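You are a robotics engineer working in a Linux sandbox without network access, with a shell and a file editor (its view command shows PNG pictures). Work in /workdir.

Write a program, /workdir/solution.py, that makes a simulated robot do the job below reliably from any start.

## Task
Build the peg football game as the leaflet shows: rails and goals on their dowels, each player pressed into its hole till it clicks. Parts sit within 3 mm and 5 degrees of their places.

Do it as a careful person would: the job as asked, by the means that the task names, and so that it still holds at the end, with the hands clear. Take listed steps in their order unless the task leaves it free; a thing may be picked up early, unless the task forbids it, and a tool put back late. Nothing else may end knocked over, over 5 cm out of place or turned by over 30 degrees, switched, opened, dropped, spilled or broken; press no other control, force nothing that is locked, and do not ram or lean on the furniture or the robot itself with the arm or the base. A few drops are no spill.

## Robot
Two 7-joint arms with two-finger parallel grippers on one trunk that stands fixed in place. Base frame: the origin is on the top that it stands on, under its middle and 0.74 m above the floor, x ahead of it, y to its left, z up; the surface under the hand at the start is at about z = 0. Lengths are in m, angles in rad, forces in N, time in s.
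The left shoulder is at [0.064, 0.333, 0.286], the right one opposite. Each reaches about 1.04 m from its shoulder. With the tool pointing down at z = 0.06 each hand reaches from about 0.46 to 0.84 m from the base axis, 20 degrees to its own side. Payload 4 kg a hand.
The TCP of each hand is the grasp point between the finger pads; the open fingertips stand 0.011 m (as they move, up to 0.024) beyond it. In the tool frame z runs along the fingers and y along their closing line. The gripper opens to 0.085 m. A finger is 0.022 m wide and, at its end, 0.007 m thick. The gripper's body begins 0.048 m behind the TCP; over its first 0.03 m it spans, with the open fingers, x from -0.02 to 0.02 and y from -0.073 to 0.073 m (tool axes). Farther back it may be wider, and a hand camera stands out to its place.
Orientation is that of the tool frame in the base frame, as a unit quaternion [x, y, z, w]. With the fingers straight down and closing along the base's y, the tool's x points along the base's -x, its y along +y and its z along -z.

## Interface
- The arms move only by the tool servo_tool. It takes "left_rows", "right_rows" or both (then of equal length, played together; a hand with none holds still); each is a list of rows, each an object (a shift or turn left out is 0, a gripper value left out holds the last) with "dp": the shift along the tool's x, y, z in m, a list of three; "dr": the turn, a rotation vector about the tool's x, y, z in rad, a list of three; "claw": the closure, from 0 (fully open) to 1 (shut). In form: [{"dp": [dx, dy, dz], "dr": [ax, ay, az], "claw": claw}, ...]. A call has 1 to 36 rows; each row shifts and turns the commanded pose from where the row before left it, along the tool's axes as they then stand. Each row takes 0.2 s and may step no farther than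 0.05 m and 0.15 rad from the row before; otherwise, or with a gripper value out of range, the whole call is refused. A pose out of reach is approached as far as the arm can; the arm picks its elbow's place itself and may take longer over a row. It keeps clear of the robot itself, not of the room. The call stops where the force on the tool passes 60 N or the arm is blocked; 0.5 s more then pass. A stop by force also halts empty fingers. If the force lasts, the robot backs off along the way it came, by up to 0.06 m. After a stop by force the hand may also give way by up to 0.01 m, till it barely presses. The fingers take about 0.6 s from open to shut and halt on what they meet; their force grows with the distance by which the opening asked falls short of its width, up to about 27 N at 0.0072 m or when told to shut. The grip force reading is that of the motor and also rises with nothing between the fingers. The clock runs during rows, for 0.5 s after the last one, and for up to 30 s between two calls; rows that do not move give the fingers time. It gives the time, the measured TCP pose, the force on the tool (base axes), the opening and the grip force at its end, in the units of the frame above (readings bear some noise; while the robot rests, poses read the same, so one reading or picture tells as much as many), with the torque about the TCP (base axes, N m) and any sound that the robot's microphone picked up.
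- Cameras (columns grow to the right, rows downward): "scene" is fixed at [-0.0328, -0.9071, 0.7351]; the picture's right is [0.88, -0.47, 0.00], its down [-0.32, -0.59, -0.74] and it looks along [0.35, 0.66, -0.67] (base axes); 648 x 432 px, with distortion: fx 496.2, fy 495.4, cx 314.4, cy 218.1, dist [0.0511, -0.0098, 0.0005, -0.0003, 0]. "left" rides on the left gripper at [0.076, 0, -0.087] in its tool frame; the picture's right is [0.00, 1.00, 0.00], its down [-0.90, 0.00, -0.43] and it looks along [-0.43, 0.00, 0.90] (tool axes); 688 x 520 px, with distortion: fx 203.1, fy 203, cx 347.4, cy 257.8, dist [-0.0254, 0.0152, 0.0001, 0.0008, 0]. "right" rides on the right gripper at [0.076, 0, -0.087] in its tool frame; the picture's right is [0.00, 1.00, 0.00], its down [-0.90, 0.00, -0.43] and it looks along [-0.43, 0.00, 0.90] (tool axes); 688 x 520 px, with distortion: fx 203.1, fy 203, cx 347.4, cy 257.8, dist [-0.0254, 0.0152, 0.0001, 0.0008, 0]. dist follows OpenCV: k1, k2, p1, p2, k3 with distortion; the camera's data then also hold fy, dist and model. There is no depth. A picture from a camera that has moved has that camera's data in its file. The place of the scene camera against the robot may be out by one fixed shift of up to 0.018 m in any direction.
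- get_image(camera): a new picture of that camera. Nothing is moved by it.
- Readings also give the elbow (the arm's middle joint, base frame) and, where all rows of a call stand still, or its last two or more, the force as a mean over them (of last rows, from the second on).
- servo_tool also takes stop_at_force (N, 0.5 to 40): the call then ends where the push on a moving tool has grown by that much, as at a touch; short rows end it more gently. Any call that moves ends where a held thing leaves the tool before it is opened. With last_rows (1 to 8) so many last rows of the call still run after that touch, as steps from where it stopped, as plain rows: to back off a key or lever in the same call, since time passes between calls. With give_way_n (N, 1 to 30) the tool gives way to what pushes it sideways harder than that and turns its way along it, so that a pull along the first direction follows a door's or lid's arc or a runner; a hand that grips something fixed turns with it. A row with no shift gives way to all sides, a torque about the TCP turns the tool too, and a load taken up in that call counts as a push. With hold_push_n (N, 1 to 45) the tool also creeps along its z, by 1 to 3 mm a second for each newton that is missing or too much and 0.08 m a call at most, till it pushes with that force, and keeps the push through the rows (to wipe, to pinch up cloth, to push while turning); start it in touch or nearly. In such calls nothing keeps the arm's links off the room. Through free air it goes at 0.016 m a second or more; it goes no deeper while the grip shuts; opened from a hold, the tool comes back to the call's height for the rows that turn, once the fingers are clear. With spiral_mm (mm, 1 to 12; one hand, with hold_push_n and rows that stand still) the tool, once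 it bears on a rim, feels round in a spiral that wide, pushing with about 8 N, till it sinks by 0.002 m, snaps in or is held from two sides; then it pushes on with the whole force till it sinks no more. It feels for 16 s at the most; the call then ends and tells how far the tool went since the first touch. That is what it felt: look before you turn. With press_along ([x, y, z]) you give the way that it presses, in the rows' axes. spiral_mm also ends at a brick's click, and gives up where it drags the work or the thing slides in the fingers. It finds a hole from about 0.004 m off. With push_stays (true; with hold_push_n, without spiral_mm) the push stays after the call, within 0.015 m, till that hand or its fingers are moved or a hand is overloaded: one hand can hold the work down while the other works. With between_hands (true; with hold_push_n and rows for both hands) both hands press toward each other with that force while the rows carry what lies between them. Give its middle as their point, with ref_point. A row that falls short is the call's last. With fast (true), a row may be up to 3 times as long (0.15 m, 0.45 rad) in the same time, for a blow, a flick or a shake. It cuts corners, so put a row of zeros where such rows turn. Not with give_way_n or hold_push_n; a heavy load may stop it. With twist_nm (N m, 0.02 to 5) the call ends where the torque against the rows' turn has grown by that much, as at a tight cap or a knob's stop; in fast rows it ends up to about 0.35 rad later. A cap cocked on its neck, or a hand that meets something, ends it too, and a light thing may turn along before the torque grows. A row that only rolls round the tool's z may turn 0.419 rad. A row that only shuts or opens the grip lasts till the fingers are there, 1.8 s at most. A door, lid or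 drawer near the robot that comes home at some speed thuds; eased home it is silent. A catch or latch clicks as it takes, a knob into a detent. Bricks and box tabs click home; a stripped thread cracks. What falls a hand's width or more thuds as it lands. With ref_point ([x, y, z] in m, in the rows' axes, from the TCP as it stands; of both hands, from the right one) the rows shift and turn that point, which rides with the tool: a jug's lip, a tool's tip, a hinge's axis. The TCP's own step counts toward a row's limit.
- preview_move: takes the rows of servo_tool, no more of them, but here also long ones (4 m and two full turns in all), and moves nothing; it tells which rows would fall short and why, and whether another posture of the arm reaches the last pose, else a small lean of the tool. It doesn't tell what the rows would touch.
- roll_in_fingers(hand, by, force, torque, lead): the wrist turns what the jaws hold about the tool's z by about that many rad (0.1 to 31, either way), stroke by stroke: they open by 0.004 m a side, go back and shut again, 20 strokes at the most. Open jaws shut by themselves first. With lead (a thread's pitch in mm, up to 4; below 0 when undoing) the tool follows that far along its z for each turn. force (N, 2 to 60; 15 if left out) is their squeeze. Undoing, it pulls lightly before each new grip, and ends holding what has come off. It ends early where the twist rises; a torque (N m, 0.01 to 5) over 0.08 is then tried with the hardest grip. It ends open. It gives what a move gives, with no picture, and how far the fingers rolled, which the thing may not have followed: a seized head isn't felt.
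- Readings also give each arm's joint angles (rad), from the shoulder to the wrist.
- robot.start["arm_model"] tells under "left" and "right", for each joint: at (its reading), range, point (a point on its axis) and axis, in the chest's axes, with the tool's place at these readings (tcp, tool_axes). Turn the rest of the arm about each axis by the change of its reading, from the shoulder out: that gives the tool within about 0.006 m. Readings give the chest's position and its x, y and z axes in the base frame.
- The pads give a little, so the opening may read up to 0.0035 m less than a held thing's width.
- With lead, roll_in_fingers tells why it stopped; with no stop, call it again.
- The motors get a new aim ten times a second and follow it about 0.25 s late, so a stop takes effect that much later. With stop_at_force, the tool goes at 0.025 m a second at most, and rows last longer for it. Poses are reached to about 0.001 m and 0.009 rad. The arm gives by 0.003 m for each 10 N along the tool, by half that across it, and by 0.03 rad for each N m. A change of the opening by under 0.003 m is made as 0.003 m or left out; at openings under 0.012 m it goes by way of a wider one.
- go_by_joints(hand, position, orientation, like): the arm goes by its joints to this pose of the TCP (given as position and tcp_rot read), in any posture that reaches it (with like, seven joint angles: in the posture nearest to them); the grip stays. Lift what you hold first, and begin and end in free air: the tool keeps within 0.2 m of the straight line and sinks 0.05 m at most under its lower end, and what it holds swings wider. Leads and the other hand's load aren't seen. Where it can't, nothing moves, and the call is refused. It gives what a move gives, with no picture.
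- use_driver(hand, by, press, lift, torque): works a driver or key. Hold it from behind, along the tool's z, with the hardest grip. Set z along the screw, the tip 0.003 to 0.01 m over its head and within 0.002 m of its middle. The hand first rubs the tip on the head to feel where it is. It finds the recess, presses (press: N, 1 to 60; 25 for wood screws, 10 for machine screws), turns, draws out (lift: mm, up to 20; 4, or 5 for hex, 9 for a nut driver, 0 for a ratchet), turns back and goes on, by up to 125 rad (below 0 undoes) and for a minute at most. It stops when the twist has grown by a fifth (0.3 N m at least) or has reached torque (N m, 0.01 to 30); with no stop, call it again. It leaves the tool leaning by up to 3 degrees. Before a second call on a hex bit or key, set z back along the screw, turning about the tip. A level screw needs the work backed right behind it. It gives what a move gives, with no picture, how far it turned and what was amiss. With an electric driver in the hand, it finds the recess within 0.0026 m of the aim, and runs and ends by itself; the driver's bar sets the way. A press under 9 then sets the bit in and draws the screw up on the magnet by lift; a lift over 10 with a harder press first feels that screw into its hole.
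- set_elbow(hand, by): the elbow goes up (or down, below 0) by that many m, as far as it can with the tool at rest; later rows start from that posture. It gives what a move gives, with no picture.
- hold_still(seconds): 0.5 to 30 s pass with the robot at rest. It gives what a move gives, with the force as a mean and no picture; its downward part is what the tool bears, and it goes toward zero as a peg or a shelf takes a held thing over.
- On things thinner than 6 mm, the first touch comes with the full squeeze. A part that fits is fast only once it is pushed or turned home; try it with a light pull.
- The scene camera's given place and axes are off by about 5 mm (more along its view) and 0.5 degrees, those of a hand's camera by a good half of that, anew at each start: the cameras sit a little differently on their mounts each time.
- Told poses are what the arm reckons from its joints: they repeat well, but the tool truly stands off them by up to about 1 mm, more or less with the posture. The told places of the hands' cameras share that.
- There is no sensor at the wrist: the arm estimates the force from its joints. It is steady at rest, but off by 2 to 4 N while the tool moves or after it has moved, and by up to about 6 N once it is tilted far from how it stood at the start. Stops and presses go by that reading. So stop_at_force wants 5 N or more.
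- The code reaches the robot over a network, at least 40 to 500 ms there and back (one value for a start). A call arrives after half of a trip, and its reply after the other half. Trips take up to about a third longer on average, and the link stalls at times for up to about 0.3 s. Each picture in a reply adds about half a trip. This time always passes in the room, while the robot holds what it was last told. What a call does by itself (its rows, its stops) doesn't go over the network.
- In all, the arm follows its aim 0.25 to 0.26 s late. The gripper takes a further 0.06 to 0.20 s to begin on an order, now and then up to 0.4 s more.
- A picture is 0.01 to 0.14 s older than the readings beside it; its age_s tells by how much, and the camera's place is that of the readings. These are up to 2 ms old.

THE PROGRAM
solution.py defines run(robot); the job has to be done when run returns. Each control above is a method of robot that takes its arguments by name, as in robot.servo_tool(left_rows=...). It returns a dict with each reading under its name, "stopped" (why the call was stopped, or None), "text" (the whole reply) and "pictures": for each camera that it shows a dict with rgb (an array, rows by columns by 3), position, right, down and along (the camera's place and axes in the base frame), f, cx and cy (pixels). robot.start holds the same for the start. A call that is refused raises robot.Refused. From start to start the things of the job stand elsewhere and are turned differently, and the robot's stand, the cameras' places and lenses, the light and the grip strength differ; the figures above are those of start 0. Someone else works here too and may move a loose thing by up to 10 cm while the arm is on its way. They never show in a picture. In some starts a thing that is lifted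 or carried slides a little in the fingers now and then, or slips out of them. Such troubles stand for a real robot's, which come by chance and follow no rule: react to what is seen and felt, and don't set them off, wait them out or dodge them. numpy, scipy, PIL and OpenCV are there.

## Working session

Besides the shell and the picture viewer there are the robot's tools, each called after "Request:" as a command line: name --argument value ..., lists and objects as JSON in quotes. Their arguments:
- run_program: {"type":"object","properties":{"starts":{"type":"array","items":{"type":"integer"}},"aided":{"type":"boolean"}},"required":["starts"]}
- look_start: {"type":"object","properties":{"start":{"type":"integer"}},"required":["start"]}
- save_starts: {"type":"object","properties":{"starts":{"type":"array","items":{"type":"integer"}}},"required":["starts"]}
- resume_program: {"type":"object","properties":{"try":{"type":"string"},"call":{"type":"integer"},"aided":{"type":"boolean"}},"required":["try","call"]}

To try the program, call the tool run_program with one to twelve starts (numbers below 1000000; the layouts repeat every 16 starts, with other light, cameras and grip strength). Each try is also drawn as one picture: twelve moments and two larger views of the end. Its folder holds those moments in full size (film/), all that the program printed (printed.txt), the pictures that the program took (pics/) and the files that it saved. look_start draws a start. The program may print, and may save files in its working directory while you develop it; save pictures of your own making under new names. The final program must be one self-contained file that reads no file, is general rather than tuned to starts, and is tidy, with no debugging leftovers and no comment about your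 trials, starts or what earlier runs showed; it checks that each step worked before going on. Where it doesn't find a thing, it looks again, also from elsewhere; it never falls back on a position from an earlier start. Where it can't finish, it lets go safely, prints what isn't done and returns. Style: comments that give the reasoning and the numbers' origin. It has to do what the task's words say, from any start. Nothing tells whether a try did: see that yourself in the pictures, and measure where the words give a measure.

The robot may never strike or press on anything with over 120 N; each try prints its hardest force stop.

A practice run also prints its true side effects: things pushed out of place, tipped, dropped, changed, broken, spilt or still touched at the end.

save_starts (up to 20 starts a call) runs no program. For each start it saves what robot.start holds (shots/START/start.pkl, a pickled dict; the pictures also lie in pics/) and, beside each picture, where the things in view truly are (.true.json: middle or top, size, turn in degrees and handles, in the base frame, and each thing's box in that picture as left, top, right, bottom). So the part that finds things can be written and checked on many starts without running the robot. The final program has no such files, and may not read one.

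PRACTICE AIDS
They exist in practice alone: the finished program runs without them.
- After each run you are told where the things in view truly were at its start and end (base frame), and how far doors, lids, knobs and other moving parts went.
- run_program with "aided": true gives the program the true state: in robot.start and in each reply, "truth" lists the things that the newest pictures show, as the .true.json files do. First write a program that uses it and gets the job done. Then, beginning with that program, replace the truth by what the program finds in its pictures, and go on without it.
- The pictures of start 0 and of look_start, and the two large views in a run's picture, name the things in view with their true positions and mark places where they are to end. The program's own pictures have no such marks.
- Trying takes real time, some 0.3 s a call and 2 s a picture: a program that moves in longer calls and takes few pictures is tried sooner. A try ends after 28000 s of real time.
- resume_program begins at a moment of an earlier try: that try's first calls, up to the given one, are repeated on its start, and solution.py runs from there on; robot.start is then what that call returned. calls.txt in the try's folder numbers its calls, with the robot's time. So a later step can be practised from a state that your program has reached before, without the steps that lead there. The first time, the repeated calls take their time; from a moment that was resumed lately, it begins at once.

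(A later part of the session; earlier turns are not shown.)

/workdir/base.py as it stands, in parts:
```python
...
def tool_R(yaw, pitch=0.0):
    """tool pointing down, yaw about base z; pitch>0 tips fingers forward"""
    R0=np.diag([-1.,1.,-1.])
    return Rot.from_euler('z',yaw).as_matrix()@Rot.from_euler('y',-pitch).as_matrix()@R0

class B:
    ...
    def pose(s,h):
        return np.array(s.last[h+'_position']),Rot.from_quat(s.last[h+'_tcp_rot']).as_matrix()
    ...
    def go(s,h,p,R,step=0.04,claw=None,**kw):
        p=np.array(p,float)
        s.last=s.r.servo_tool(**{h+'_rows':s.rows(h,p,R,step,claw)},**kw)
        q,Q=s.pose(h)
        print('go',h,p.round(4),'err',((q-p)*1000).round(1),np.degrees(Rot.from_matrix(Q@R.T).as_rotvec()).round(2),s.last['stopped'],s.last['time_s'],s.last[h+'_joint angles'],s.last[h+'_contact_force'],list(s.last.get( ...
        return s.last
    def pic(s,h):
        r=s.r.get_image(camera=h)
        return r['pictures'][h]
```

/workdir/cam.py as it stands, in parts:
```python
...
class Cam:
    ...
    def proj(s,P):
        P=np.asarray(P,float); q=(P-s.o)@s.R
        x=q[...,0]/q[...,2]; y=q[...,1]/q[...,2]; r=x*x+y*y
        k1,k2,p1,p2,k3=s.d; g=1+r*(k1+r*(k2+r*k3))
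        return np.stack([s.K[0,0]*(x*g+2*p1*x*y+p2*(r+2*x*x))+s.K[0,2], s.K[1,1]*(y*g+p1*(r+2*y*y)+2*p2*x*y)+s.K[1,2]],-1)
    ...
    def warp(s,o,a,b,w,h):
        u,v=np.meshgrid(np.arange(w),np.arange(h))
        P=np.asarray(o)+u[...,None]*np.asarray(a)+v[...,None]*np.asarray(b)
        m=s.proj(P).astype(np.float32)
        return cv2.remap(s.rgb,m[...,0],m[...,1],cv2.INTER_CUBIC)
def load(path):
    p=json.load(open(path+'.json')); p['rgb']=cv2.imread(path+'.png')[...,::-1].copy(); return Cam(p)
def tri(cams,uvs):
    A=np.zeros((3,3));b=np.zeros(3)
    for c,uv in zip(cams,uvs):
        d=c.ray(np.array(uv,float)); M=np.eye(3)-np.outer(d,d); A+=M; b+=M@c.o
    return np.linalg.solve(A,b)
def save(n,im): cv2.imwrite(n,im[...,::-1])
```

View /workdir/v/a.png

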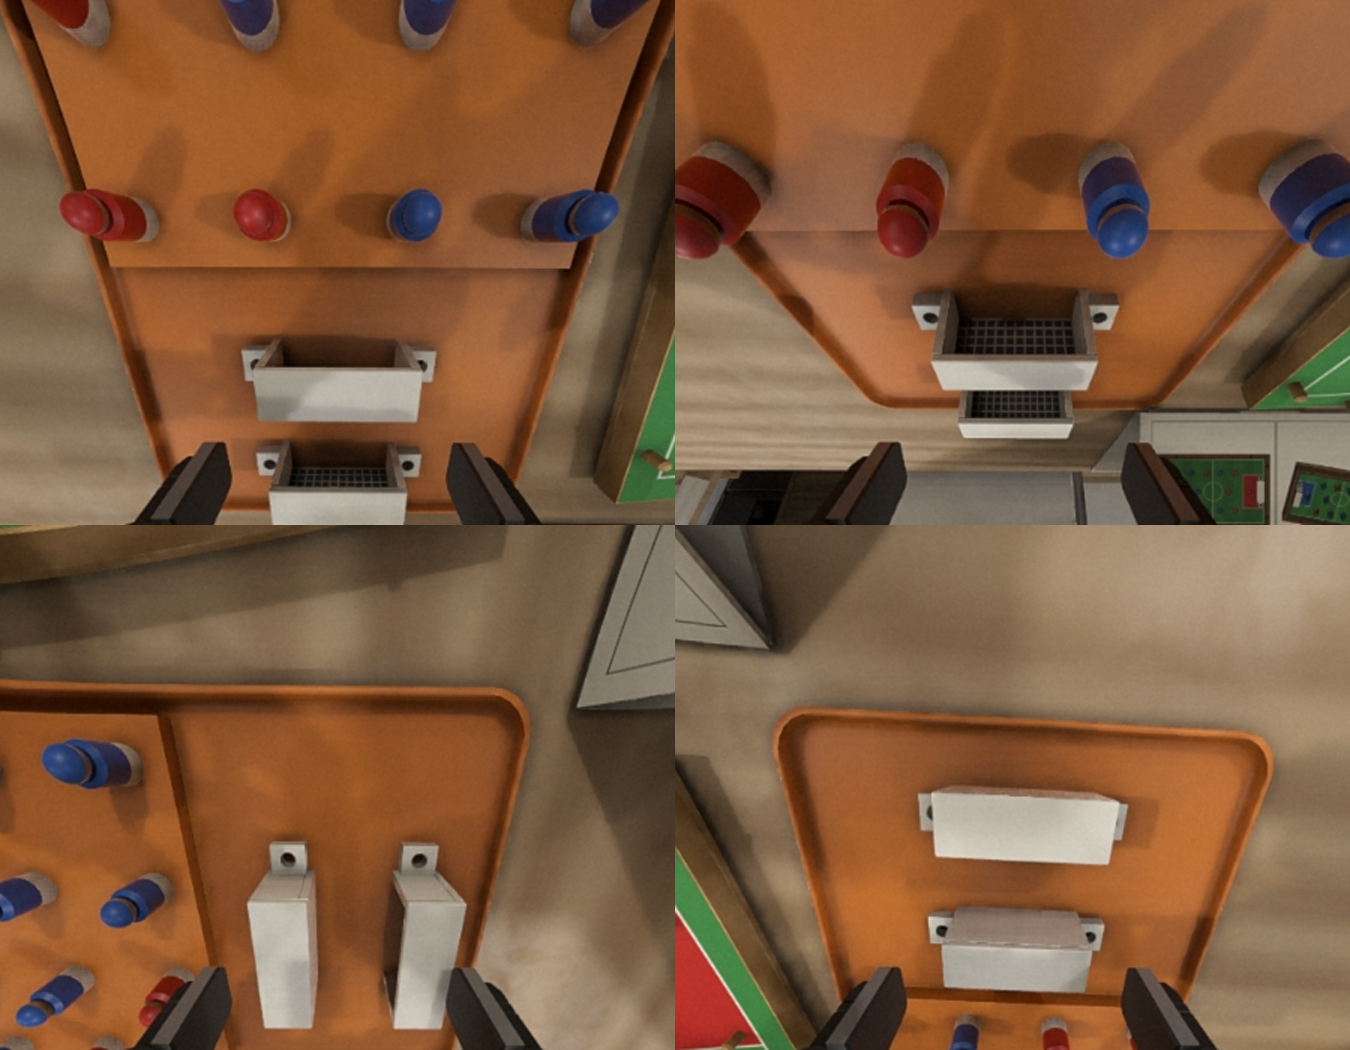

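View /workdir/v/b.png

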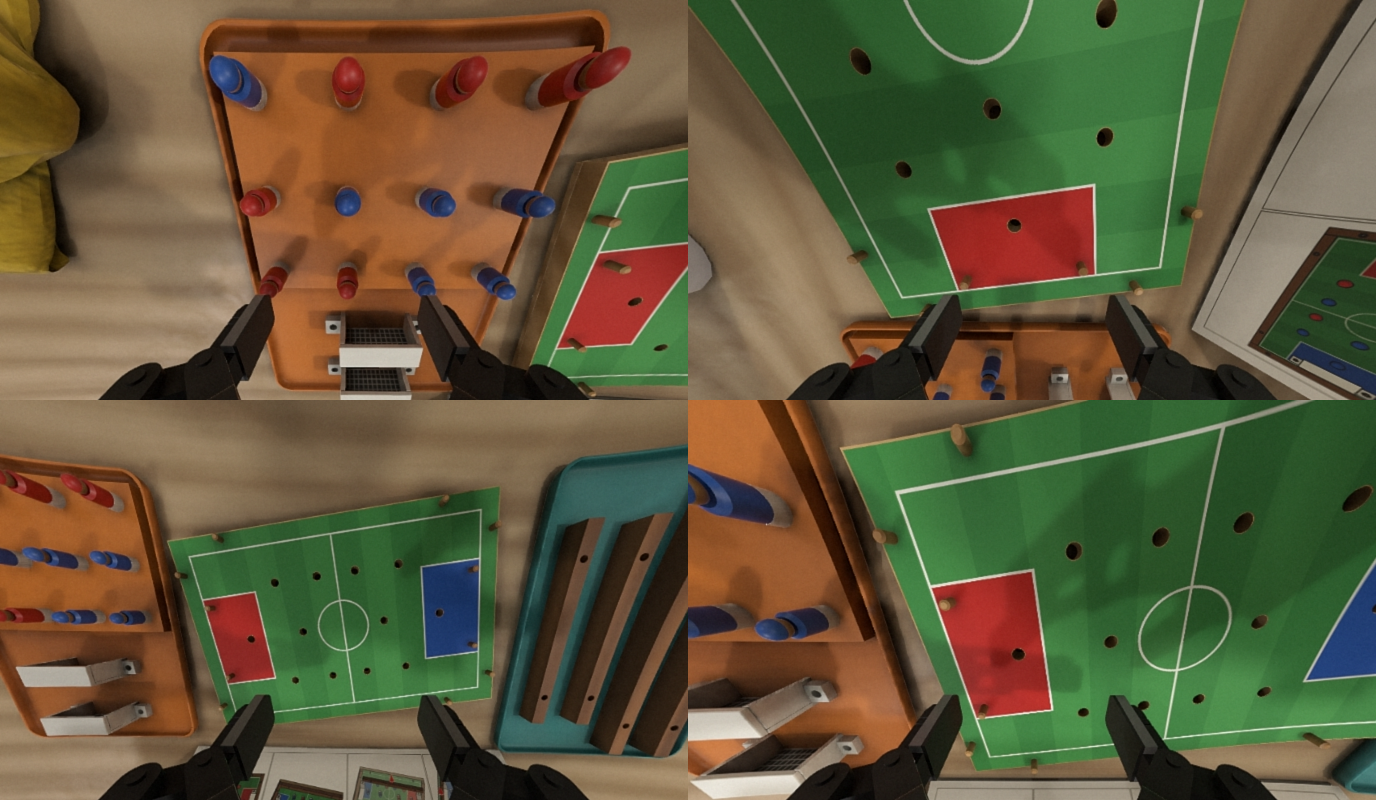

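```bash
cd /workdir; python3 -c "
from cam import *
d='runs/003_start0/pics/'
a=load(d+'047_right'); b=load(d+'049_right'); e=load(d+'041_right')
print('keeper hole',tri([a,b,e],[(251,239),(330,254),(326,225)]))
print('hole',tri([a,b],[(275,182),(386,151)]))
print('corner',tri([a,b],[(167,140),(153,48)]))
print('dowel top',tri([a,b],[(186,137),(270,33)]))
ims=[]
for c in (a,b):
    th=np.radians(98); ex=np.array([np.cos(th),np.sin(th),0]); ey=np.array([-np.sin(th),np.cos(th),0]); s=0.0003
    o=np.array([0.323,-0.206,0.018])-ex*0.18+ey*0.12
    ims.append(c.warp(o,ex*s,-ey*s,1200,800))
save('v/a.png',ims[0])
"
```

```text
keeper hole [ 0.3381108  -0.31004571  0.02435159]
hole [ 0.27729473 -0.278053    0.02448137]
corner [ 0.23631468 -0.38704058  0.0221001 ]
dowel top [ 0.25651703 -0.31560852  0.09056387]
```

View /workdir/v/a.png

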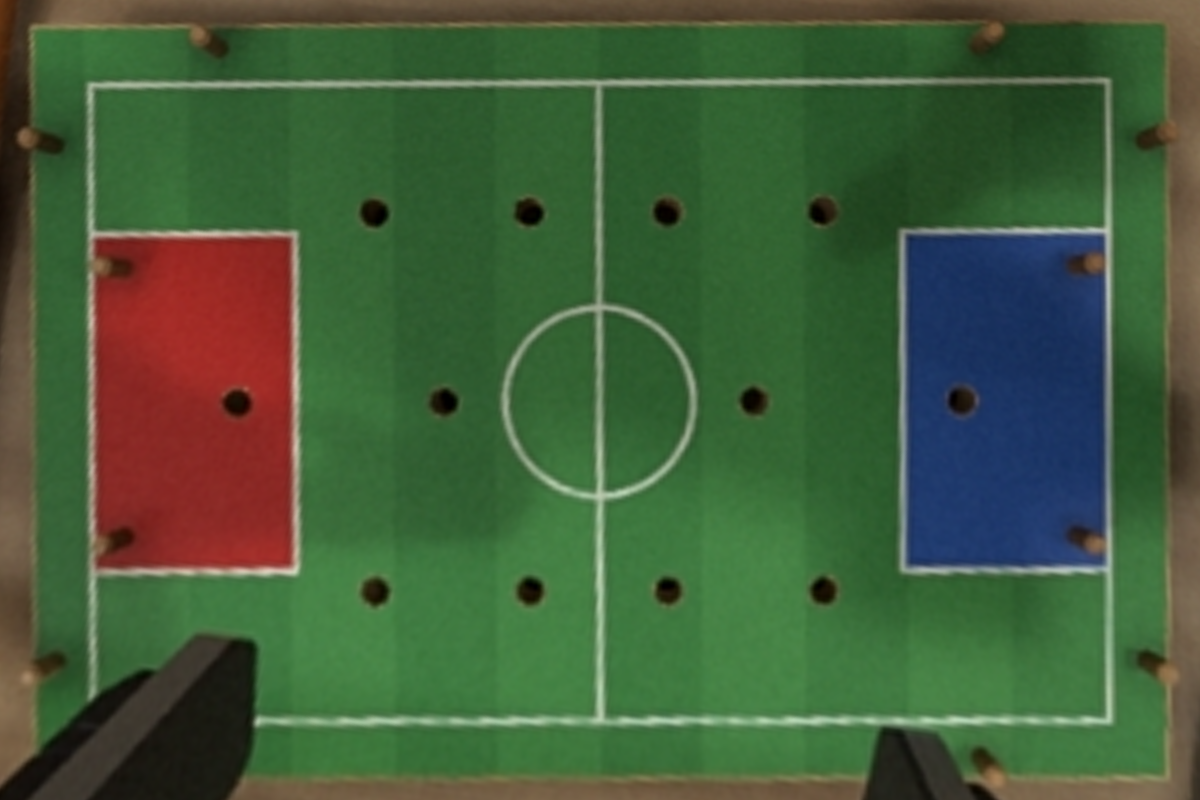

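```bash
cd /workdir; cat > log.py <<'E'

class Log:
    def __init__(s,robot):
        s._r=robot; s.start=robot.start; s.Refused=robot.Refused; s.items=[('start',{},s._strip(robot.start))]
    def _strip(s,r):
        r=dict(r); r['pictures']={c:dict(p) for c,p in r.get('pictures',{}).items()}
        return r
    def __getattr__(s,n):
        f=getattr(s._r,n)
        def g(**k):
            r=f(**k); s.items.append((n,k,s._strip(r))); return r
        return g
    def save(s): pickle.dump(s.items,open('log.pkl','wb'))
E
cat base.py log.py > solution.py; cat >> solution.py <<'E'
def run(robot):
    robot=Log(robot)
    try: main(robot)
    finally: robot.save()
def main(robot):
    b=B(robot)
    b.go('left',[0.35,0.2,0.30],tool_R(0,0))
    c=np.array([0.32,-0.2,0])
    for yaw,z in [(0,0.2),(0,0.08),(-0.8,0.12),(-1.57,0.08),(-2.3,0.15),(-3.14,0.08),(-3.9,0.12),(-4.7,0.08),(-3.14,0.15),(-1.57,0.15),(0,0.08)]:
        b.go('right',c+[0,0,z],tool_R(yaw)); b.pic('right')
    print('--- small moves')
    def step(dp=(0,0,0),dr=(0,0,0),n=1,**k):
        p0,R0=b.pose('right')
        b.last=robot.servo_tool(right_rows=[{'dp':list(dp),'dr':list(dr),**k}]+[{}]*(n-1))
        p,R=b.pose('right')
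        print('cmd',np.array(dp)*1000,np.degrees(dr).round(2),k,'moved',(R0.T@(p-p0)*1000).round(1),np.degrees(Rot.from_matrix(R0.T@R).as_rotvec()).round(2),b.last['right_contact_force'],b.last['right_finger_gap'],b.last['right_grasp_force'],b.last['time_s'])
    step();step();step(n=5)
    for i in range(5): step((0.0003,0,0))
    for i in range(5): step((-0.0003,0,0))
    for i in range(3): step((0,0.001,0))
    for i in range(3): step((0,-0.001,0))
    for i in range(4): step(dr=(0,0,0.003))
    for i in range(4): step(dr=(0,-0.003,0))
    step((0,0,0.02)); step(n=4); step((0,0,-0.02)); step(n=4)
    for cl in (0.1,0.2,0.4,0.6,0.7,0.8,0.9,1.0,0.6,0):
        step(claw=cl); b.pic('right')
    r=robot.preview_move(right_rows=[{'dp':[0,0.8,0]}]); print(r)
    r=robot.preview_move(right_rows=[{'dp':[0,0.1,0]}]); print(r['text'])
E
```

```text
(no output)
```

Request:
run_program --starts '[0]'

```text
start 0: the program ran to its end; ended at 65 s after 76 calls; force stops 0; side effects: none; picture: runs/004_start0/film.png
truly, at the start (base frame, m): football board middle [0.323, -0.206, 0.016], turned 98.0 degrees; long side rail middle [0.33, 0.182, 0.014], turned 0.0 degrees; short end rail middle [0.33, 0.085, 0.014], turned 0.0 degrees; goal middle [0.377, -0.51, 0.024], turned 0.0 degrees; long side rail middle [0.33, 0.134, 0.014], turned 0.0 degrees; short end rail middle [0.33, 0.033, 0.014], turned 0.0 degrees; goal middle [0.437, -0.51, 0.024], turned 0.0 degrees; red player middle [0.315, -0.588, 0.026], turned -90.0 degrees; red player middle [0.26, -0.588, 0.026], turned -90.0 degrees; red player middle [0.205, -0.536, 0.026], turned -90.0 degrees; red player middle [0.315, -0.536, 0.026], turned -90.0 degrees; red player middle [0.205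, -0.432, 0.026], turned -90.0 degrees; red player middle [0.205, -0.484, 0.026], turned -90.0 degrees; blue player middle [0.26, -0.432, 0.026], turned -90.0 degrees; blue player middle [0.26, -0.536, 0.026], turned -90.0 degrees; blue player middle [0.315, -0.484, 0.026], turned -90.0 degrees
truly, at the end (base frame, m): football board middle [0.323, -0.206, 0.016], turned 98.0 degrees; long side rail middle [0.33, 0.182, 0.014], turned 0.0 degrees; short end rail middle [0.33, 0.085, 0.014], turned 0.0 degrees; goal middle [0.377, -0.51, 0.024], turned 0.0 degrees; long side rail middle [0.33, 0.134, 0.014], turned 0.0 degrees; short end rail middle [0.33, 0.033, 0.014], turned 0.0 degrees; goal middle [0.437, -0.51, 0.024], turned 0.0 degrees; red player middle [0.315, -0.588, 0.026], turned -90.0 degrees; red player middle [0.26, -0.588, 0.026], turned -90.0 degrees; red player middle [0.205, -0.536, 0.026], turned -90.0 degrees; red player middle [0.315, -0.536, 0.026], turned -90.0 degrees; red player middle [0.205, -0.432, 0.026], turned -90.0 degrees; red player middle [0.205, -0.484, 0.026], turned -90.0 degrees; blue player middle [0.26, -0.432, 0.026], turned -90.0 degrees; blue player middle [0.26, -0.536, 0.026], turned -90.0 degrees; blue player middle [0.315, -0.484, 0.026], turned -90.0 degrees
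0. 0. 0.] [-0.    0.    0.46] [-0.1, 0.6, -0.4] 0.0851 0.1 44.2
cmd [0 0 0] [0.   0.   0.17] {} moved [0. 0. 0.] [0. 0. 0.] [-0.2, 0.6, -0.4] 0.0851 0.1 44.9
cmd [0 0 0] [0.   0.   0.17] {} moved [0. 0. 0.] [0. 0. 0.] [-0.2, 0.6, -0.5] 0.0851 0.1 45.7
cmd [0 0 0] [ 0.   -0.17  0.  ] {} moved [0. 0. 0.] [0. 0. 0.] [-0.2, 0.6, -0.4] 0.0851 0.2 46.5
cmd [0 0 0] [ 0.   -0.17  0.  ] {} moved [0. 0. 0.] [0. 0. 0.] [-0.2, 0.6, -0.4] 0.0851 0.0 47.2
cmd [0 0 0] [ 0.   -0.17  0.  ] {} moved [ 0.4 -0.9 -1. ] [-0.23 -0.46  0.34] [0.1, 1.0, -0.3] 0.0851 0.0 48.0
cmd [0 0 0] [ 0.   -0.17  0.  ] {} moved [0.  0.  0.1] [ 0.11 -0.   -0.  ] [0.1, 0.9, -0.2] 0.0851 0.0 48.8
cmd [ 0.  0. 20.] [0. 0. 0.] {} moved [ 0.  -0.  20.1] [ 0.    0.11 -0.  ] [-1.0, 0.5, 1.3] 0.0851 0.1 49.5
cmd [0 0 0] [0. 0. 0.] {} moved [0.  0.  0.2] [-0.   -0.11  0.  ] [-1.3, 0.2, 1.5] 0.0851 0.1 50.9
cmd [  0.   0. -20.] [0. 0. 0.] {} moved [ -0.3   0.3 -20.4] [-0.11  0.    0.11] [-0.8, 1.2, -2.0] 0.0851 0.2 51.7
cmd [0 0 0] [0. 0. 0.] {} moved [ 0.1 -0.1  0.3] [ 0.11 -0.   -0.  ] [-0.9, 1.1, -1.9] 0.0851 0.1 53.1
cmd [0 0 0] [0. 0. 0.] {'claw': 0.1} moved [0.  0.1 0.1] [0. 0. 0.] [-0.8, 1.1, -1.9] 0.0764 0.1 54.0
cmd [0 0 0] [0. 0. 0.] {'claw': 0.2} moved [-0.  -0.1  0. ] [0. 0. 0.] [-0.8, 1.1, -1.9] 0.0684 0.0 55.3
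cmd [0 0 0] [0. 0. 0.] {'claw': 0.4} moved [ 0.   0.1 -0. ] [0. 0. 0.] [-0.8, 1.1, -2.0] 0.0511 0.1 56.6
cmd [0 0 0] [0. 0. 0.] {'claw': 0.6} moved [0. 0. 0.] [0. 0. 0.] [-0.9, 1.1, -1.9] 0.0344 0.0 57.7
cmd [0 0 0] [0. 0. 0.] {'claw': 0.7} moved [0. 0. 0.] [0. 0. 0.] [-0.9, 1.2, -2.0] 0.0253 0.0 58.8
cmd [0 0 0] [0. 0. 0.] {'claw': 0.8} moved [-0.  -0.1  0. ] [0. 0. 0.] [-0.9, 1.1, -1.9] 0.0173 0.1 59.9
cmd [0 0 0] [0. 0. 0.] {'claw': 0.9} moved [ 0.   0.1 -0. ] [0. 0. 0.] [-1.0, 1.1, -1.9] 0.0084 0.1 60.9
cmd [0 0 0] [0. 0. 0.] {'claw': 1.0} moved [-0.  -0.1  0. ] [0. 0. 0.] [-0.9, 1.2, -1.9] 0.0 21.7 62.2
cmd [0 0 0] [0. 0. 0.] {'claw': 0.6} moved [0. 0. 0.] [0. 0. 0.] [-0.9, 1.2, -1.8] 0.034 0.0 63.3
cmd [0 0 0] [0. 0. 0.] {'claw': 0} moved [ 0.   0.1 -0. ] [0. 0. 0.] [-0.9, 1.2, -1.9] 0.0851 0.1 64.6
{'stopped': None, 'text': 'right hand would fall short: row 1 (row 1: the arm would meet the other arm; short by 0.504 m and 0.0 rad; no clear posture reaches the last pose from here)', 'right hand would fall short': 'row 1 (row 1: the arm would meet the other arm; short by 0.504 m and 0.0 rad; no clear posture reaches the last pose from here)', 'pictures': {}}
every row is in reach
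```

```bash
cd /workdir; ls runs/004_start0; head -42 runs/004_start0/printed.txt | cut -c1-170; python3 -c "
import pickle,numpy as np
from scipy.spatial.transform import Rotation as Rot
L=pickle.load(open('runs/004_start0/log.pkl','rb'))
for n,k,r in L[:28]:
    if 'right_position' in r: p=np.array(r['right_position']);R=Rot.from_quat(r['right_tcp_rot']).as_matrix()
    if 'right' in r['pictures']:
        c=r['pictures']['right']; print((R.T@(c['position']-p)*1000).round(1),(R.T@c['along']).round(4),(R.T@c['right']).round(4),c['age_s'])
"
```

```text
calls.txt
film
film.png
log.pkl
pics
printed.txt
solution.py
go left [0.35 0.2  0.3 ] err [-0.3  0.9  0. ] [-0.11 -0.11  0.  ] None 2.1 [0.595, 0.037, 0.188, 1.847, -0.009, 1.257, 2.738] [0.2, -0.4, 1.6] []
go right [ 0.32 -0.2   0.2 ] err [-0.7 -0.4  0.1] [-0.23 -0.23 -0.11] None 5.4 [1.684, 0.339, 1.541, 2.166, -0.4, 1.0, -3.065] [0.6, 0.0, -0.5] []
go right [ 0.32 -0.2   0.08] err [-0.7  0.1  0.9] [0.23 0.11 0.  ] None 6.9 [1.299, 0.644, 1.204, 2.351, -0.934, 0.778, -2.55] [0.1, 1.3, -0.4] []
go right [ 0.32 -0.2   0.12] err [ 0.8  0.8 -0.4] [-0.06  0.15  0.19] None 8.8 [1.443, 1.065, 1.824, 2.295, -1.028, 1.414, -3.065] [-0.4, 1.2, -1.2] []
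go right [ 0.32 -0.2   0.08] err [-0.4 -0.4 23. ] [ 0.25 -0.25 25.37] None 10.5 [1.229, 1.587, 2.229, 2.327, -1.1, 2.049, -3.061] [0.2, 0.0, 0.7] []
go right [ 0.32 -0.2   0.15] err [ -1.3  -1.5 -47.1] [ 0.26 -0.28 67.1 ] None 11.4 [1.225, 1.585, 2.227, 2.328, -1.096, 2.047, -3.056] [0.5, 0.2, 0.4] []
go right [ 0.32 -0.2   0.08] err [-0.4 -2.9 23. ] [  0.14  -0.41 114.66] None 12.2 [1.22, 1.585, 2.227, 2.328, -1.096, 2.046, -3.06] [0.3, 0.8, 0.1] []
go right [ 0.32 -0.2   0.12] err [ -1.1  -3.5 -17.1] [-3.0000e-02 -5.1000e-01  1.5779e+02] None 13.1 [1.218, 1.583, 2.229, 2.332, -1.093, 2.046, -3.063] [0.2, 0.7, -0.2] 
go right [ 0.32 -0.2   0.08] err [-0.8  0.5  1.2] [ 0.4   0.08 -0.06] None 17.8 [1.4, 1.117, 1.716, 2.354, -1.148, 1.358, -0.618] [0.6, 1.6, 1.4] []
go right [ 0.32 -0.2   0.15] err [ 0.7  0.2 -0.4] [-0.11 -0.46  0.25] None 20.9 [1.543, 0.712, 1.662, 2.258, -0.812, 1.115, 0.583] [0.2, 1.6, -1.2] []
go right [ 0.32 -0.2   0.15] err [-0.3  0.5 -0.6] [0.08 0.24 0.12] None 24.0 [1.426, 0.382, 1.25, 2.253, -0.504, 0.831, 1.73] [-0.2, 0.9, -0.5] []
go right [ 0.32 -0.2   0.08] err [-0.4 -0.3 -0.5] [-0.34  0.23  0.23] None 27.1 [0.728, 0.4, 0.339, 2.328, -0.288, 0.456, 2.993] [-0.3, -0.8, 0.5] []
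--- small moves
cmd [0 0 0] [0. 0. 0.] {} moved [-0.1 -0.  -0.3] [-0.   -0.11  0.23] [-0.3, -0.8, 0.7] 0.0851 0.1 28.0
cmd [0 0 0] [0. 0. 0.] {} moved [-0.   0.   0.1] [0. 0. 0.] [-0.3, -0.8, 0.7] 0.0851 0.1 28.8
cmd [0 0 0] [0. 0. 0.] {} moved [0. 0. 0.] [ 0.    0.11 -0.  ] [-0.3, -0.8, 0.6] 0.0851 0.1 30.3
cmd [0.3 0.  0. ] [0. 0. 0.] {} moved [0. 0. 0.] [0. 0. 0.] [-0.3, -0.8, 0.6] 0.0851 0.0 31.1
cmd [0.3 0.  0. ] [0. 0. 0.] {} moved [ 0.7 -0.5 -0.1] [0. 0. 0.] [-0.1, -0.8, -0.2] 0.0851 0.0 31.9
cmd [0.3 0.  0. ] [0. 0. 0.] {} moved [-0.  -0.1  0. ] [-0.   -0.11  0.  ] [0.4, -0.3, -0.2] 0.0851 0.1 32.6
cmd [0.3 0.  0. ] [0. 0. 0.] {} moved [0.4 0.5 0.1] [0. 0. 0.] [0.6, -0.2, -0.5] 0.0851 0.0 33.4
cmd [0.3 0.  0. ] [0. 0. 0.] {} moved [-0.2 -0.1  0. ] [0. 0. 0.] [0.6, -0.2, -0.6] 0.0851 0.0 34.1
cmd [-0.3  0.   0. ] [0. 0. 0.] {} moved [ 0.1  0.1 -0. ] [0. 0. 0.] [0.5, -0.3, -0.6] 0.0851 0.3 34.9
cmd [-0.3  0.   0. ] [0. 0. 0.] {} moved [0. 0. 0.] [0. 0. 0.] [0.6, -0.5, -0.9] 0.0851 0.1 35.7
cmd [-0.3  0.   0. ] [0. 0. 0.] {} moved [-0.8 -0.8 -0.2] [0. 0. 0.] [0.5, -0.3, -0.8] 0.0851 0.0 36.5
cmd [-0.3  0.   0. ] [0. 0. 0.] {} moved [0.1 0.  0.1] [0. 0. 0.] [0.2, -0.5, -0.7] 0.0851 0.1 37.2
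cmd [-0.3  0.   0. ] [0. 0. 0.] {} moved [0. 0. 0.] [0. 0. 0.] [0.2, -0.5, -0.7] 0.0851 0.1 38.0
cmd [0. 1. 0.] [0. 0. 0.] {} moved [-0.3  1.2 -0.1] [0. 0. 0.] [0.2, -0.4, -0.3] 0.0851 0.0 38.8
cmd [0. 1. 0.] [0. 0. 0.] {} moved [0.2 1.6 0.1] [0. 0. 0.] [0.5, -0.9, -0.3] 0.0851 0.0 39.5
cmd [0. 1. 0.] [0. 0. 0.] {} moved [-0.4  0.4 -0.1] [ 0.    0.11 -0.  ] [0.0, -1.0, -0.5] 0.0851 0.0 40.3
cmd [ 0. -1.  0.] [0. 0. 0.] {} moved [ 0.5 -0.6  0.5] [-0.   -0.11  0.  ] [0.0, -0.5, -0.6] 0.0851 0.0 41.1
cmd [ 0. -1.  0.] [0. 0. 0.] {} moved [-0.5 -1.5 -0.1] [ 0.    0.11 -0.  ] [-0.1, 0.4, -0.7] 0.0851 0.0 41.9
cmd [ 0. -1.  0.] [0. 0. 0.] {} moved [ 0.   0.1 -0. ] [-0.   -0.11  0.  ] [-0.2, 0.4, -0.7] 0.0851 0.0 42.6
cmd [0 0 0] [0.   0.   0.17] {} moved [0. 0. 0.] [0. 0. 0.] [-0.2, 0.4, -0.8] 0.0851 0.1 43.4
cmd [0 0 0] [0.   0.   0.17] {} moved [0. 0. 0.] [-0.    0.    0.46] [-0.1, 0.6, -0.4] 0.0851 0.1 44.2
cmd [0 0 0] [0.   0.   0.17] {} moved [0. 0. 0.] [0. 0. 0.] [-0.2, 0.6, -0.4] 0.0851 0.1 44.9
cmd [0 0 0] [0.   0.   0.17] {} moved [0. 0. 0.] [0. 0. 0.] [-0.2, 0.6, -0.5] 0.0851 0.1 45.7
cmd [0 0 0] [ 0.   -0.17  0.  ] {} moved [0. 0. 0.] [0. 0. 0.] [-0.2, 0.6, -0.4] 0.0851 0.2 46.5
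cmd [0 0 0] [ 0.   -0.17  0.  ] {} moved [0. 0. 0.] [0. 0. 0.] [-0.2, 0.6, -0.4] 0.0851 0.0 47.2
cmd [0 0 0] [ 0.   -0.17  0.  ] {} moved [ 0.4 -0.9 -1. ] [-0.23 -0.46  0.34] [0.1, 1.0, -0.3] 0.0851 0.0 48.0
cmd [0 0 0] [ 0.   -0.17  0.  ] {} moved [0.  0.  0.1] [ 0.11 -0.   -0.  ] [0.1, 0.9, -0.2] 0.0851 0.0 48.8
cmd [ 0.  0. 20.] [0. 0. 0.] {} moved [ 0.  -0.  20.1] [ 0.    0.11 -0.  ] [-1.0, 0.5, 1.3] 0.0851 0.1 49.5
cmd [0 0 0] [0. 0. 0.] {} moved [0.  0.  0.2] [-0.   -0.11  0.  ] [-1.3, 0.2, 1.5] 0.0851 0.1 50.9
[ 77.4   0.6 -87.3] [-0.4307  0.0017  0.9024] [ 0.0012  1.     -0.0012] 0.046
[ 76.9   0.2 -87.5] [-0.4289  0.0015  0.9034] [ 2.0e-04  1.0e+00 -1.5e-03] 0.023
[ 77.3   0.4 -87. ] [-4.302e-01  5.000e-04  9.027e-01] [-2.e-04  1.e+00 -6.e-04] 0.032
[ 77.2   0.7 -87.4] [-4.291e-01 -7.000e-04  9.032e-01] [4.e-04 1.e+00 1.e-03] 0.036
[ 77.    0.6 -87.4] [-0.4285 -0.0017  0.9036] [-6.0000e-04  1.0001e+00  1.6000e-03] 0.033
[ 76.9   0.9 -87.5] [-4.291e-01 -7.000e-04  9.032e-01] [5.e-04 1.e+00 9.e-04] 0.029
[ 77.2   0.3 -87.4] [-4.293e-01  2.000e-04  9.032e-01] [1.9e-03 1.0e+00 7.0e-04] 0.023
[ 77.1   0.5 -87.4] [-4.289e-01 -1.000e-04  9.034e-01] [3.e-04 1.e+00 4.e-04] 0.039
[ 77.1   0.4 -87. ] [-4.313e-01  1.000e-04  9.023e-01] [4.e-04 1.e+00 2.e-04] 0.027
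[ 77.4   0.9 -87.1] [-0.4312 -0.001   0.9022] [-6.e-04  1.e+00  8.e-04] 0.052
[ 77.    0.7 -87.5] [-0.4296  0.      0.9031] [-0.0022  1.     -0.0011] 0.048
[ 76.9   0.7 -87.2] [-4.312e-01  4.000e-04  9.023e-01] [-8.e-04  1.e+00 -9.e-04] 0.039
```

```bash
cd /workdir; cat > kin.py <<'E'
import numpy as np,pickle
from scipy.spatial.transform import Rotation as Rot
def fk(m,q,chest=np.array([0,0,0.2858])):
    R=np.eye(3);t=np.zeros(3);pts=[];ax=[]
    for a,p,d in zip(np.array(m['axis']),np.array(m['point']),np.array(q)-m['at']):
        a=a/np.linalg.norm(a)
        pts.append(R@p+t+chest);ax.append(R@a)
        Q=Rot.from_rotvec(a*d).as_matrix(); t=t+R@(p-Q@p); R=R@Q
    return R@np.array(m['tcp'])+t+chest,R@np.array(m['tool_axes']).T,np.array(pts),np.array(ax)
if __name__=='__main__':
    np.set_printoptions(suppress=True,precision=4,linewidth=150)
    L=pickle.load(open('runs/004_start0/log.pkl','rb'))
    M=L[0][2]['arm_model']
    for n,k,r in L[:26]:
        if 'right_position' in r:
            p,R,pts,ax=fk(M['right'],r['right_joint angles'])
            print(((p-r['right_position'])*1000).round(1),np.degrees(Rot.from_matrix(R@Rot.from_quat(r['right_tcp_rot']).as_matrix().T).as_rotvec()).round(2),np.linalg.norm(pts[5]-[0.06,-0.33,0.2858]).round(4),r['right_joint angles'][3])
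    for h in M:
        p,R,pts,ax=fk(M[h],np.zeros(7)); print(h,p,R,pts,ax,sep='\n')
        for q4 in (0.035,0.3,0.5,2.3,2.4,2.45,2.53):
            p,R,pts,ax=fk(M[h],[0,0,0,q4,0,0,0]); print(q4,np.linalg.norm(pts[5]-[0.06,pts[0][1],0.2858]).round(4),end='; ')
E
python3 kin.py
```

```text
[ 0.   0.  -0.5] [ 0.04 -0.02  0.07] 0.545 1.508
[-0.8  0.2 -0.5] [ 0.11  0.07 -0.05] 0.545 1.508
[ 0.3 -0.  -0. ] [-0.03  0.02 -0.01] 0.3661 2.166
[-0.2 -0.1 -0.2] [ 0.01  0.04 -0.02] 0.3082 2.351
[0.5 0.1 0.5] [ 0.   -0.02 -0.02] 0.3263 2.295
[-0.1  0.4 -0.1] [0.05 0.03 0.05] 0.315 2.327
[ 0.1 -0.  -0.1] [-0.01  0.13  0.05] 0.3147 2.328
[-0.1 -0.2 -0.2] [-0.06  0.11  0.11] 0.3147 2.328
[-0.1 -0.1  0.1] [ 0.08  0.06 -0.02] 0.3134 2.332
[ 0.1 -0.4  0. ] [-0.06  0.02  0.05] 0.308 2.354
[0.6 0.5 0.5] [0.12 0.   0.06] 0.3379 2.258
[ 0.2 -0.   0.2] [ 0.07 -0.1  -0.07] 0.3388 2.253
[ 0.3 -0.1 -0.1] [-0.02 -0.05  0.04] 0.3098 2.328
[0.7 0.2 0.2] [ 0.09 -0.03  0.  ] 0.3098 2.328
[0.7 0.2 0.3] [ 0.09 -0.03  0.  ] 0.3098 2.328
left
[0.0601 0.3286 1.3305]
[[-1.      0.0002  0.0001]
 [-0.0002 -1.     -0.    ]
 [ 0.0001 -0.      1.    ]]
[[0.06   0.33   0.1575]
 [0.06   0.3354 0.2858]
 [0.06   0.3418 0.4962]
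 [0.06   0.3354 0.7066]
 [0.06   0.329  0.915 ]
 [0.06   0.3288 1.021 ]
 [0.06   0.3286 1.1885]]
[[ 0.      0.     -1.    ]
 [-0.0001  1.      0.    ]
 [ 0.0001  0.      1.    ]
 [-0.      1.      0.    ]
 [ 0.0002 -0.      1.    ]
 [-0.0001  1.      0.    ]
 [ 0.0001 -0.      1.    ]]
0.035 0.735; 0.3 0.7271; 0.5 0.7128; 2.3 0.3156; 2.4 0.2842; 2.45 0.2685; 2.53 0.2434; right
[ 0.0601 -0.3286  1.3304]
[[-1.  0.  0.]
 [-0. -1.  0.]
 [ 0.  0.  1.]]
[[ 0.06   -0.33    0.1575]
 [ 0.06   -0.3354  0.2858]
 [ 0.06   -0.3417  0.4962]
 [ 0.06   -0.3353  0.7065]
 [ 0.06   -0.329   0.9149]
 [ 0.0601 -0.3288  1.0209]
 [ 0.0601 -0.3286  1.1883]]
[[ 0.      0.      1.    ]
 [-0.0001  1.      0.    ]
 [-0.0001 -0.     -1.    ]
 [-0.      1.      0.    ]
 [-0.0001 -0.     -1.    ]
 [-0.      1.     -0.    ]
 [-0.     -0.     -1.    ]]
0.035 0.735; 0.3 0.727; 0.5 0.7127; 2.3 0.3156; 2.4 0.2842; 2.45 0.2685; 2.53 0.2435; 
```

```bash
cd /workdir; cat > ba1.py <<'E'
import numpy as np,pickle,cv2,sys
from cam import *
from scipy.optimize import least_squares
from scipy.spatial.transform import Rotation as Rot
np.set_printoptions(suppress=True,precision=3,linewidth=170)
def lines(g):
    X,Y,BX,BY,CR=g
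    P=[];N=[]
    def seg(a,b,n):
        a=np.array(a);b=np.array(b)
        for t in (np.arange(n)+1.5)/(n+2): P.append(a+(b-a)*t); d=(b-a)/np.linalg.norm(b-a); N.append([-d[1],d[0]])
    for s in (-1,1):
        seg((-X,s*Y),(0,s*Y),30);seg((X,s*Y),(0,s*Y),30);seg((s*X,-Y),(s*X,Y),40);seg((s*BX,-BY),(s*BX,BY),20)
        seg((s*BX,BY),(s*X,BY),10);seg((s*BX,-BY),(s*X,-BY),10);seg((0,s*CR),(0,s*Y),12)
    seg((0,-CR),(0,CR),8)
    for a in np.radians(np.r_[-75:76:10,105:256:10]): P.append([CR*np.cos(a),CR*np.sin(a)]);N.append([np.cos(a),np.sin(a)])
    return np.c_[np.array(P),np.zeros(len(P))],np.c_[np.array(N),np.zeros(len(P))]
G0=np.array([.1476,.0926,.088,.0492,.0277])
def pose(b): return Rot.from_euler('z',b[3]).as_matrix(),np.array(b[:3])
def measure(c,P,N,half):
    ch=c.rgb.min(2).astype(np.float32)
    st=0.0002; k=int((half+0.003)/st); s=np.arange(-k,k+1)*st
    uv=c.proj(P[:,None]+s[None,:,None]*N[:,None]).astype(np.float32)
    pr=cv2.remap(ch,uv[...,0],uv[...,1],cv2.INTER_CUBIC,borderValue=255)
    pr=cv2.GaussianBlur(pr,(13,1),3)
    w=15; r=pr[:,w:-w]-np.maximum(pr[:,:-2*w],pr[:,2*w:]); i=r.argmax(1); ar=np.arange(len(P))
    ok=(r[ar,i]>25)&(i>0)&(i<r.shape[1]-1)&(uv.min((1,2))>2)&(uv[...,0].max(1)<685)&(uv[...,1].max(1)<517)
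    j=(i[:,None]+w+np.arange(-10,11)); v=pr[ar[:,None],j]; v=np.clip(v-(v.max(1,keepdims=True)-0.6*r[ar,i][:,None]),0,None)+1e-9
    off=(s[j]*v).sum(1)/v.sum(1)
    u=c.proj(P+off[:,None]*N); T=np.cross(N,[0,0,1]); t=c.proj(P+off[:,None]*N+1e-4*T)-u; t/=np.linalg.norm(t,axis=1,keepdims=True)
    return ok,u,np.c_[-t[:,1],t[:,0]]
import copy
def moved(c,x):
    d=copy.copy(c); d.o=c.o+c.R@x[:3]; d.R=c.R@Rot.from_rotvec(x[3:6]).as_matrix(); return d
if __name__=='__main__':
  L=pickle.load(open('runs/004_start0/log.pkl','rb'))
  cams=[Cam(r['pictures']['right']) for n,k,r in L if n=='get_image'][:11]
  he=np.zeros(6); b=np.array([0.323,-0.206,0.022,np.radians(98)]); g=G0.copy()
  for half in (0.006,0.003,0.002):
    P,N=lines(g); R,t=pose(b)
    ms=[measure(moved(c,he),P@R.T+t,N@R.T,half) for c in cams]
    def res(x):
        P,_=lines(x[10:15]); R,t=pose(x[6:10]); W=P@R.T+t
        return np.concatenate([((moved(c,x[:6]).proj(W[ok])-u[ok])*n[ok]).sum(1) for c,(ok,u,n) in zip(cams,ms)]+[x[:3]/0.003,x[3:6]/0.005])
    s=least_squares(res,np.r_[he,b,g],loss='soft_l1',f_scale=0.3,x_scale=1e-3)
    he,b,g=s.x[:6],s.x[6:10],s.x[10:]
    print(he[:3]*1000,np.degrees(he[3:]),b[:3]*1000,np.degrees(b[3]),g*1000,np.median(abs(s.fun)),len(s.fun))
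  P,N=lines(g); R,t=pose(b); W=P@R.T+t
  for c,(ok,u,n) in zip(cams,ms):
    c=moved(c,he)
    f=lambda x:((moved(c,x).proj(W[ok])-u[ok])*n[ok]).sum(1)
    s=least_squares(f,np.zeros(6),loss='soft_l1',f_scale=0.2,x_scale=1e-3)
    print(ok.sum(),c.R@s.x[:3]*1000,np.degrees(c.R@s.x[3:]),np.median(abs(f(np.zeros(6)))).round(3),np.median(abs(s.fun)).round(3))
  s=0.0001; acc=[]
  for c,(ok,u,n) in zip(cams,ms):
    c=moved(c,he)
    f=lambda x:((moved(c,x).proj(W[ok])-u[ok])*n[ok]).sum(1)
    c=moved(c,least_squares(f,np.zeros(6),loss='soft_l1',f_scale=0.2,x_scale=1e-3).x); acc.append(c)
  pickle.dump((acc,R,t),open('v/acc.pkl','wb'))
E
python3 ba1.py
```

```text
[ 0.222 -3.803  9.374] [-0.204  0.084 -0.578] [ 323.343 -205.587   15.835] 98.73784323716673 [147.126  92.387  87.713  49.042  27.176] 0.13407655612333388 3404
[ 0.203 -3.682  9.069] [-0.208  0.089 -0.589] [ 323.341 -205.588   16.156] 98.75428657474282 [147.137  92.396  87.719  49.052  27.186] 0.13462680964947538 3422
[ 0.199 -3.725  9.159] [-0.207  0.091 -0.594] [ 323.342 -205.587   16.054] 98.7598450514858 [147.135  92.397  87.719  49.052  27.186] 0.13488377798787565 3426
340 [ 0.13   0.256 -0.192] [ 0.    -0.039 -0.043] 0.181 0.068
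305 [0.16  0.085 0.04 ] [-0.04   0.007 -0.028] 0.18 0.081
322 [0.24  0.002 0.192] [-0.045  0.05  -0.019] 0.158 0.046
309 [0.381 0.21  0.111] [-0.03   0.121 -0.024] 0.09 0.051
307 [0.248 0.195 0.036] [-0.006  0.12   0.008] 0.171 0.054
308 [ 0.388  0.23  -0.002] [-0.006  0.137 -0.017] 0.171 0.05
305 [0.396 0.017 0.122] [-0.023  0.128 -0.016] 0.114 0.051
265 [0.11  0.24  0.329] [-0.12   0.078  0.007] 0.123 0.058
328 [ 0.224 -0.063 -0.061] [0.003 0.06  0.007] 0.067 0.056
325 [ 0.414 -0.087 -0.125] [-0.001  0.046  0.008] 0.178 0.066
306 [-0.034 -0.015 -0.107] [-0.004 -0.01   0.01 ] 0.096 0.083
```

```bash
cd /workdir; cat > ba2.py <<'E'
from ba1 import *
cams,R,t=pickle.load(open('v/acc.pkl','rb'))
ex,ey=R[:,0],R[:,1]; s=0.0001
H=[(-105,0),(-45,0),(45,0),(105,0)]+[(x,y) for y in (-55,55) for x in (-65,-20,20,65)]
rows=[]
for h in H:
    p=t+R@np.r_[h,0]/1000
    ims=np.array([c.warp(p-ex*0.007+ey*0.007,ex*s,-ey*s,141,141) for c in cams])
    m=np.median(ims,0); d=(m.max(2)<(np.median(m.max(2))+m.max(2)[60:80,60:80].mean())/2); ys,xs=np.nonzero(d)
    print(h,((xs.mean()-70)*0.1).round(2),((70-ys.mean())*0.1).round(2),'dia',(2*np.sqrt(d.sum()/np.pi)*0.1).round(2))
    rows.append(m.astype(np.uint8))
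out=[np.hstack(rows[:9])]
D=[(158,75),(-158,-75),(110,103),(-110,-103),(137.5,39),(-137.5,-39)]
for z in (0,0.010):
  for h in D[::2]:
    p=t+R@np.r_[h,0]/1000+[0,0,z]
    im=[]
    for c in cams[1:10]:
        w=c.warp(p-ex*0.014+ey*0.014,ex*2*s,-ey*2*s,141,141); cv2.circle(w,(70,70),15,(255,255,0),1); im.append(w)
    out.append(np.hstack(im))
save('v/a.png',np.vstack(out))
E
python3 ba2.py
```

```text
(-105, 0) 0.38 0.15 dia 7.54
(-45, 0) 0.01 0.06 dia 7.95
(45, 0) -0.17 0.08 dia 7.83
(105, 0) -0.41 0.12 dia 7.96
(-65, -55) 0.28 0.29 dia 7.96
(-20, -55) 0.08 0.19 dia 7.95
(20, -55) -0.09 0.21 dia 7.83
(65, -55) -0.13 0.15 dia 7.98
(-65, 55) 0.0 -0.09 dia 7.98
(-20, 55) -0.04 -0.03 dia 8.04
(20, 55) -0.12 -0.07 dia 7.97
(65, 55) -0.4 -0.08 dia 7.62
```

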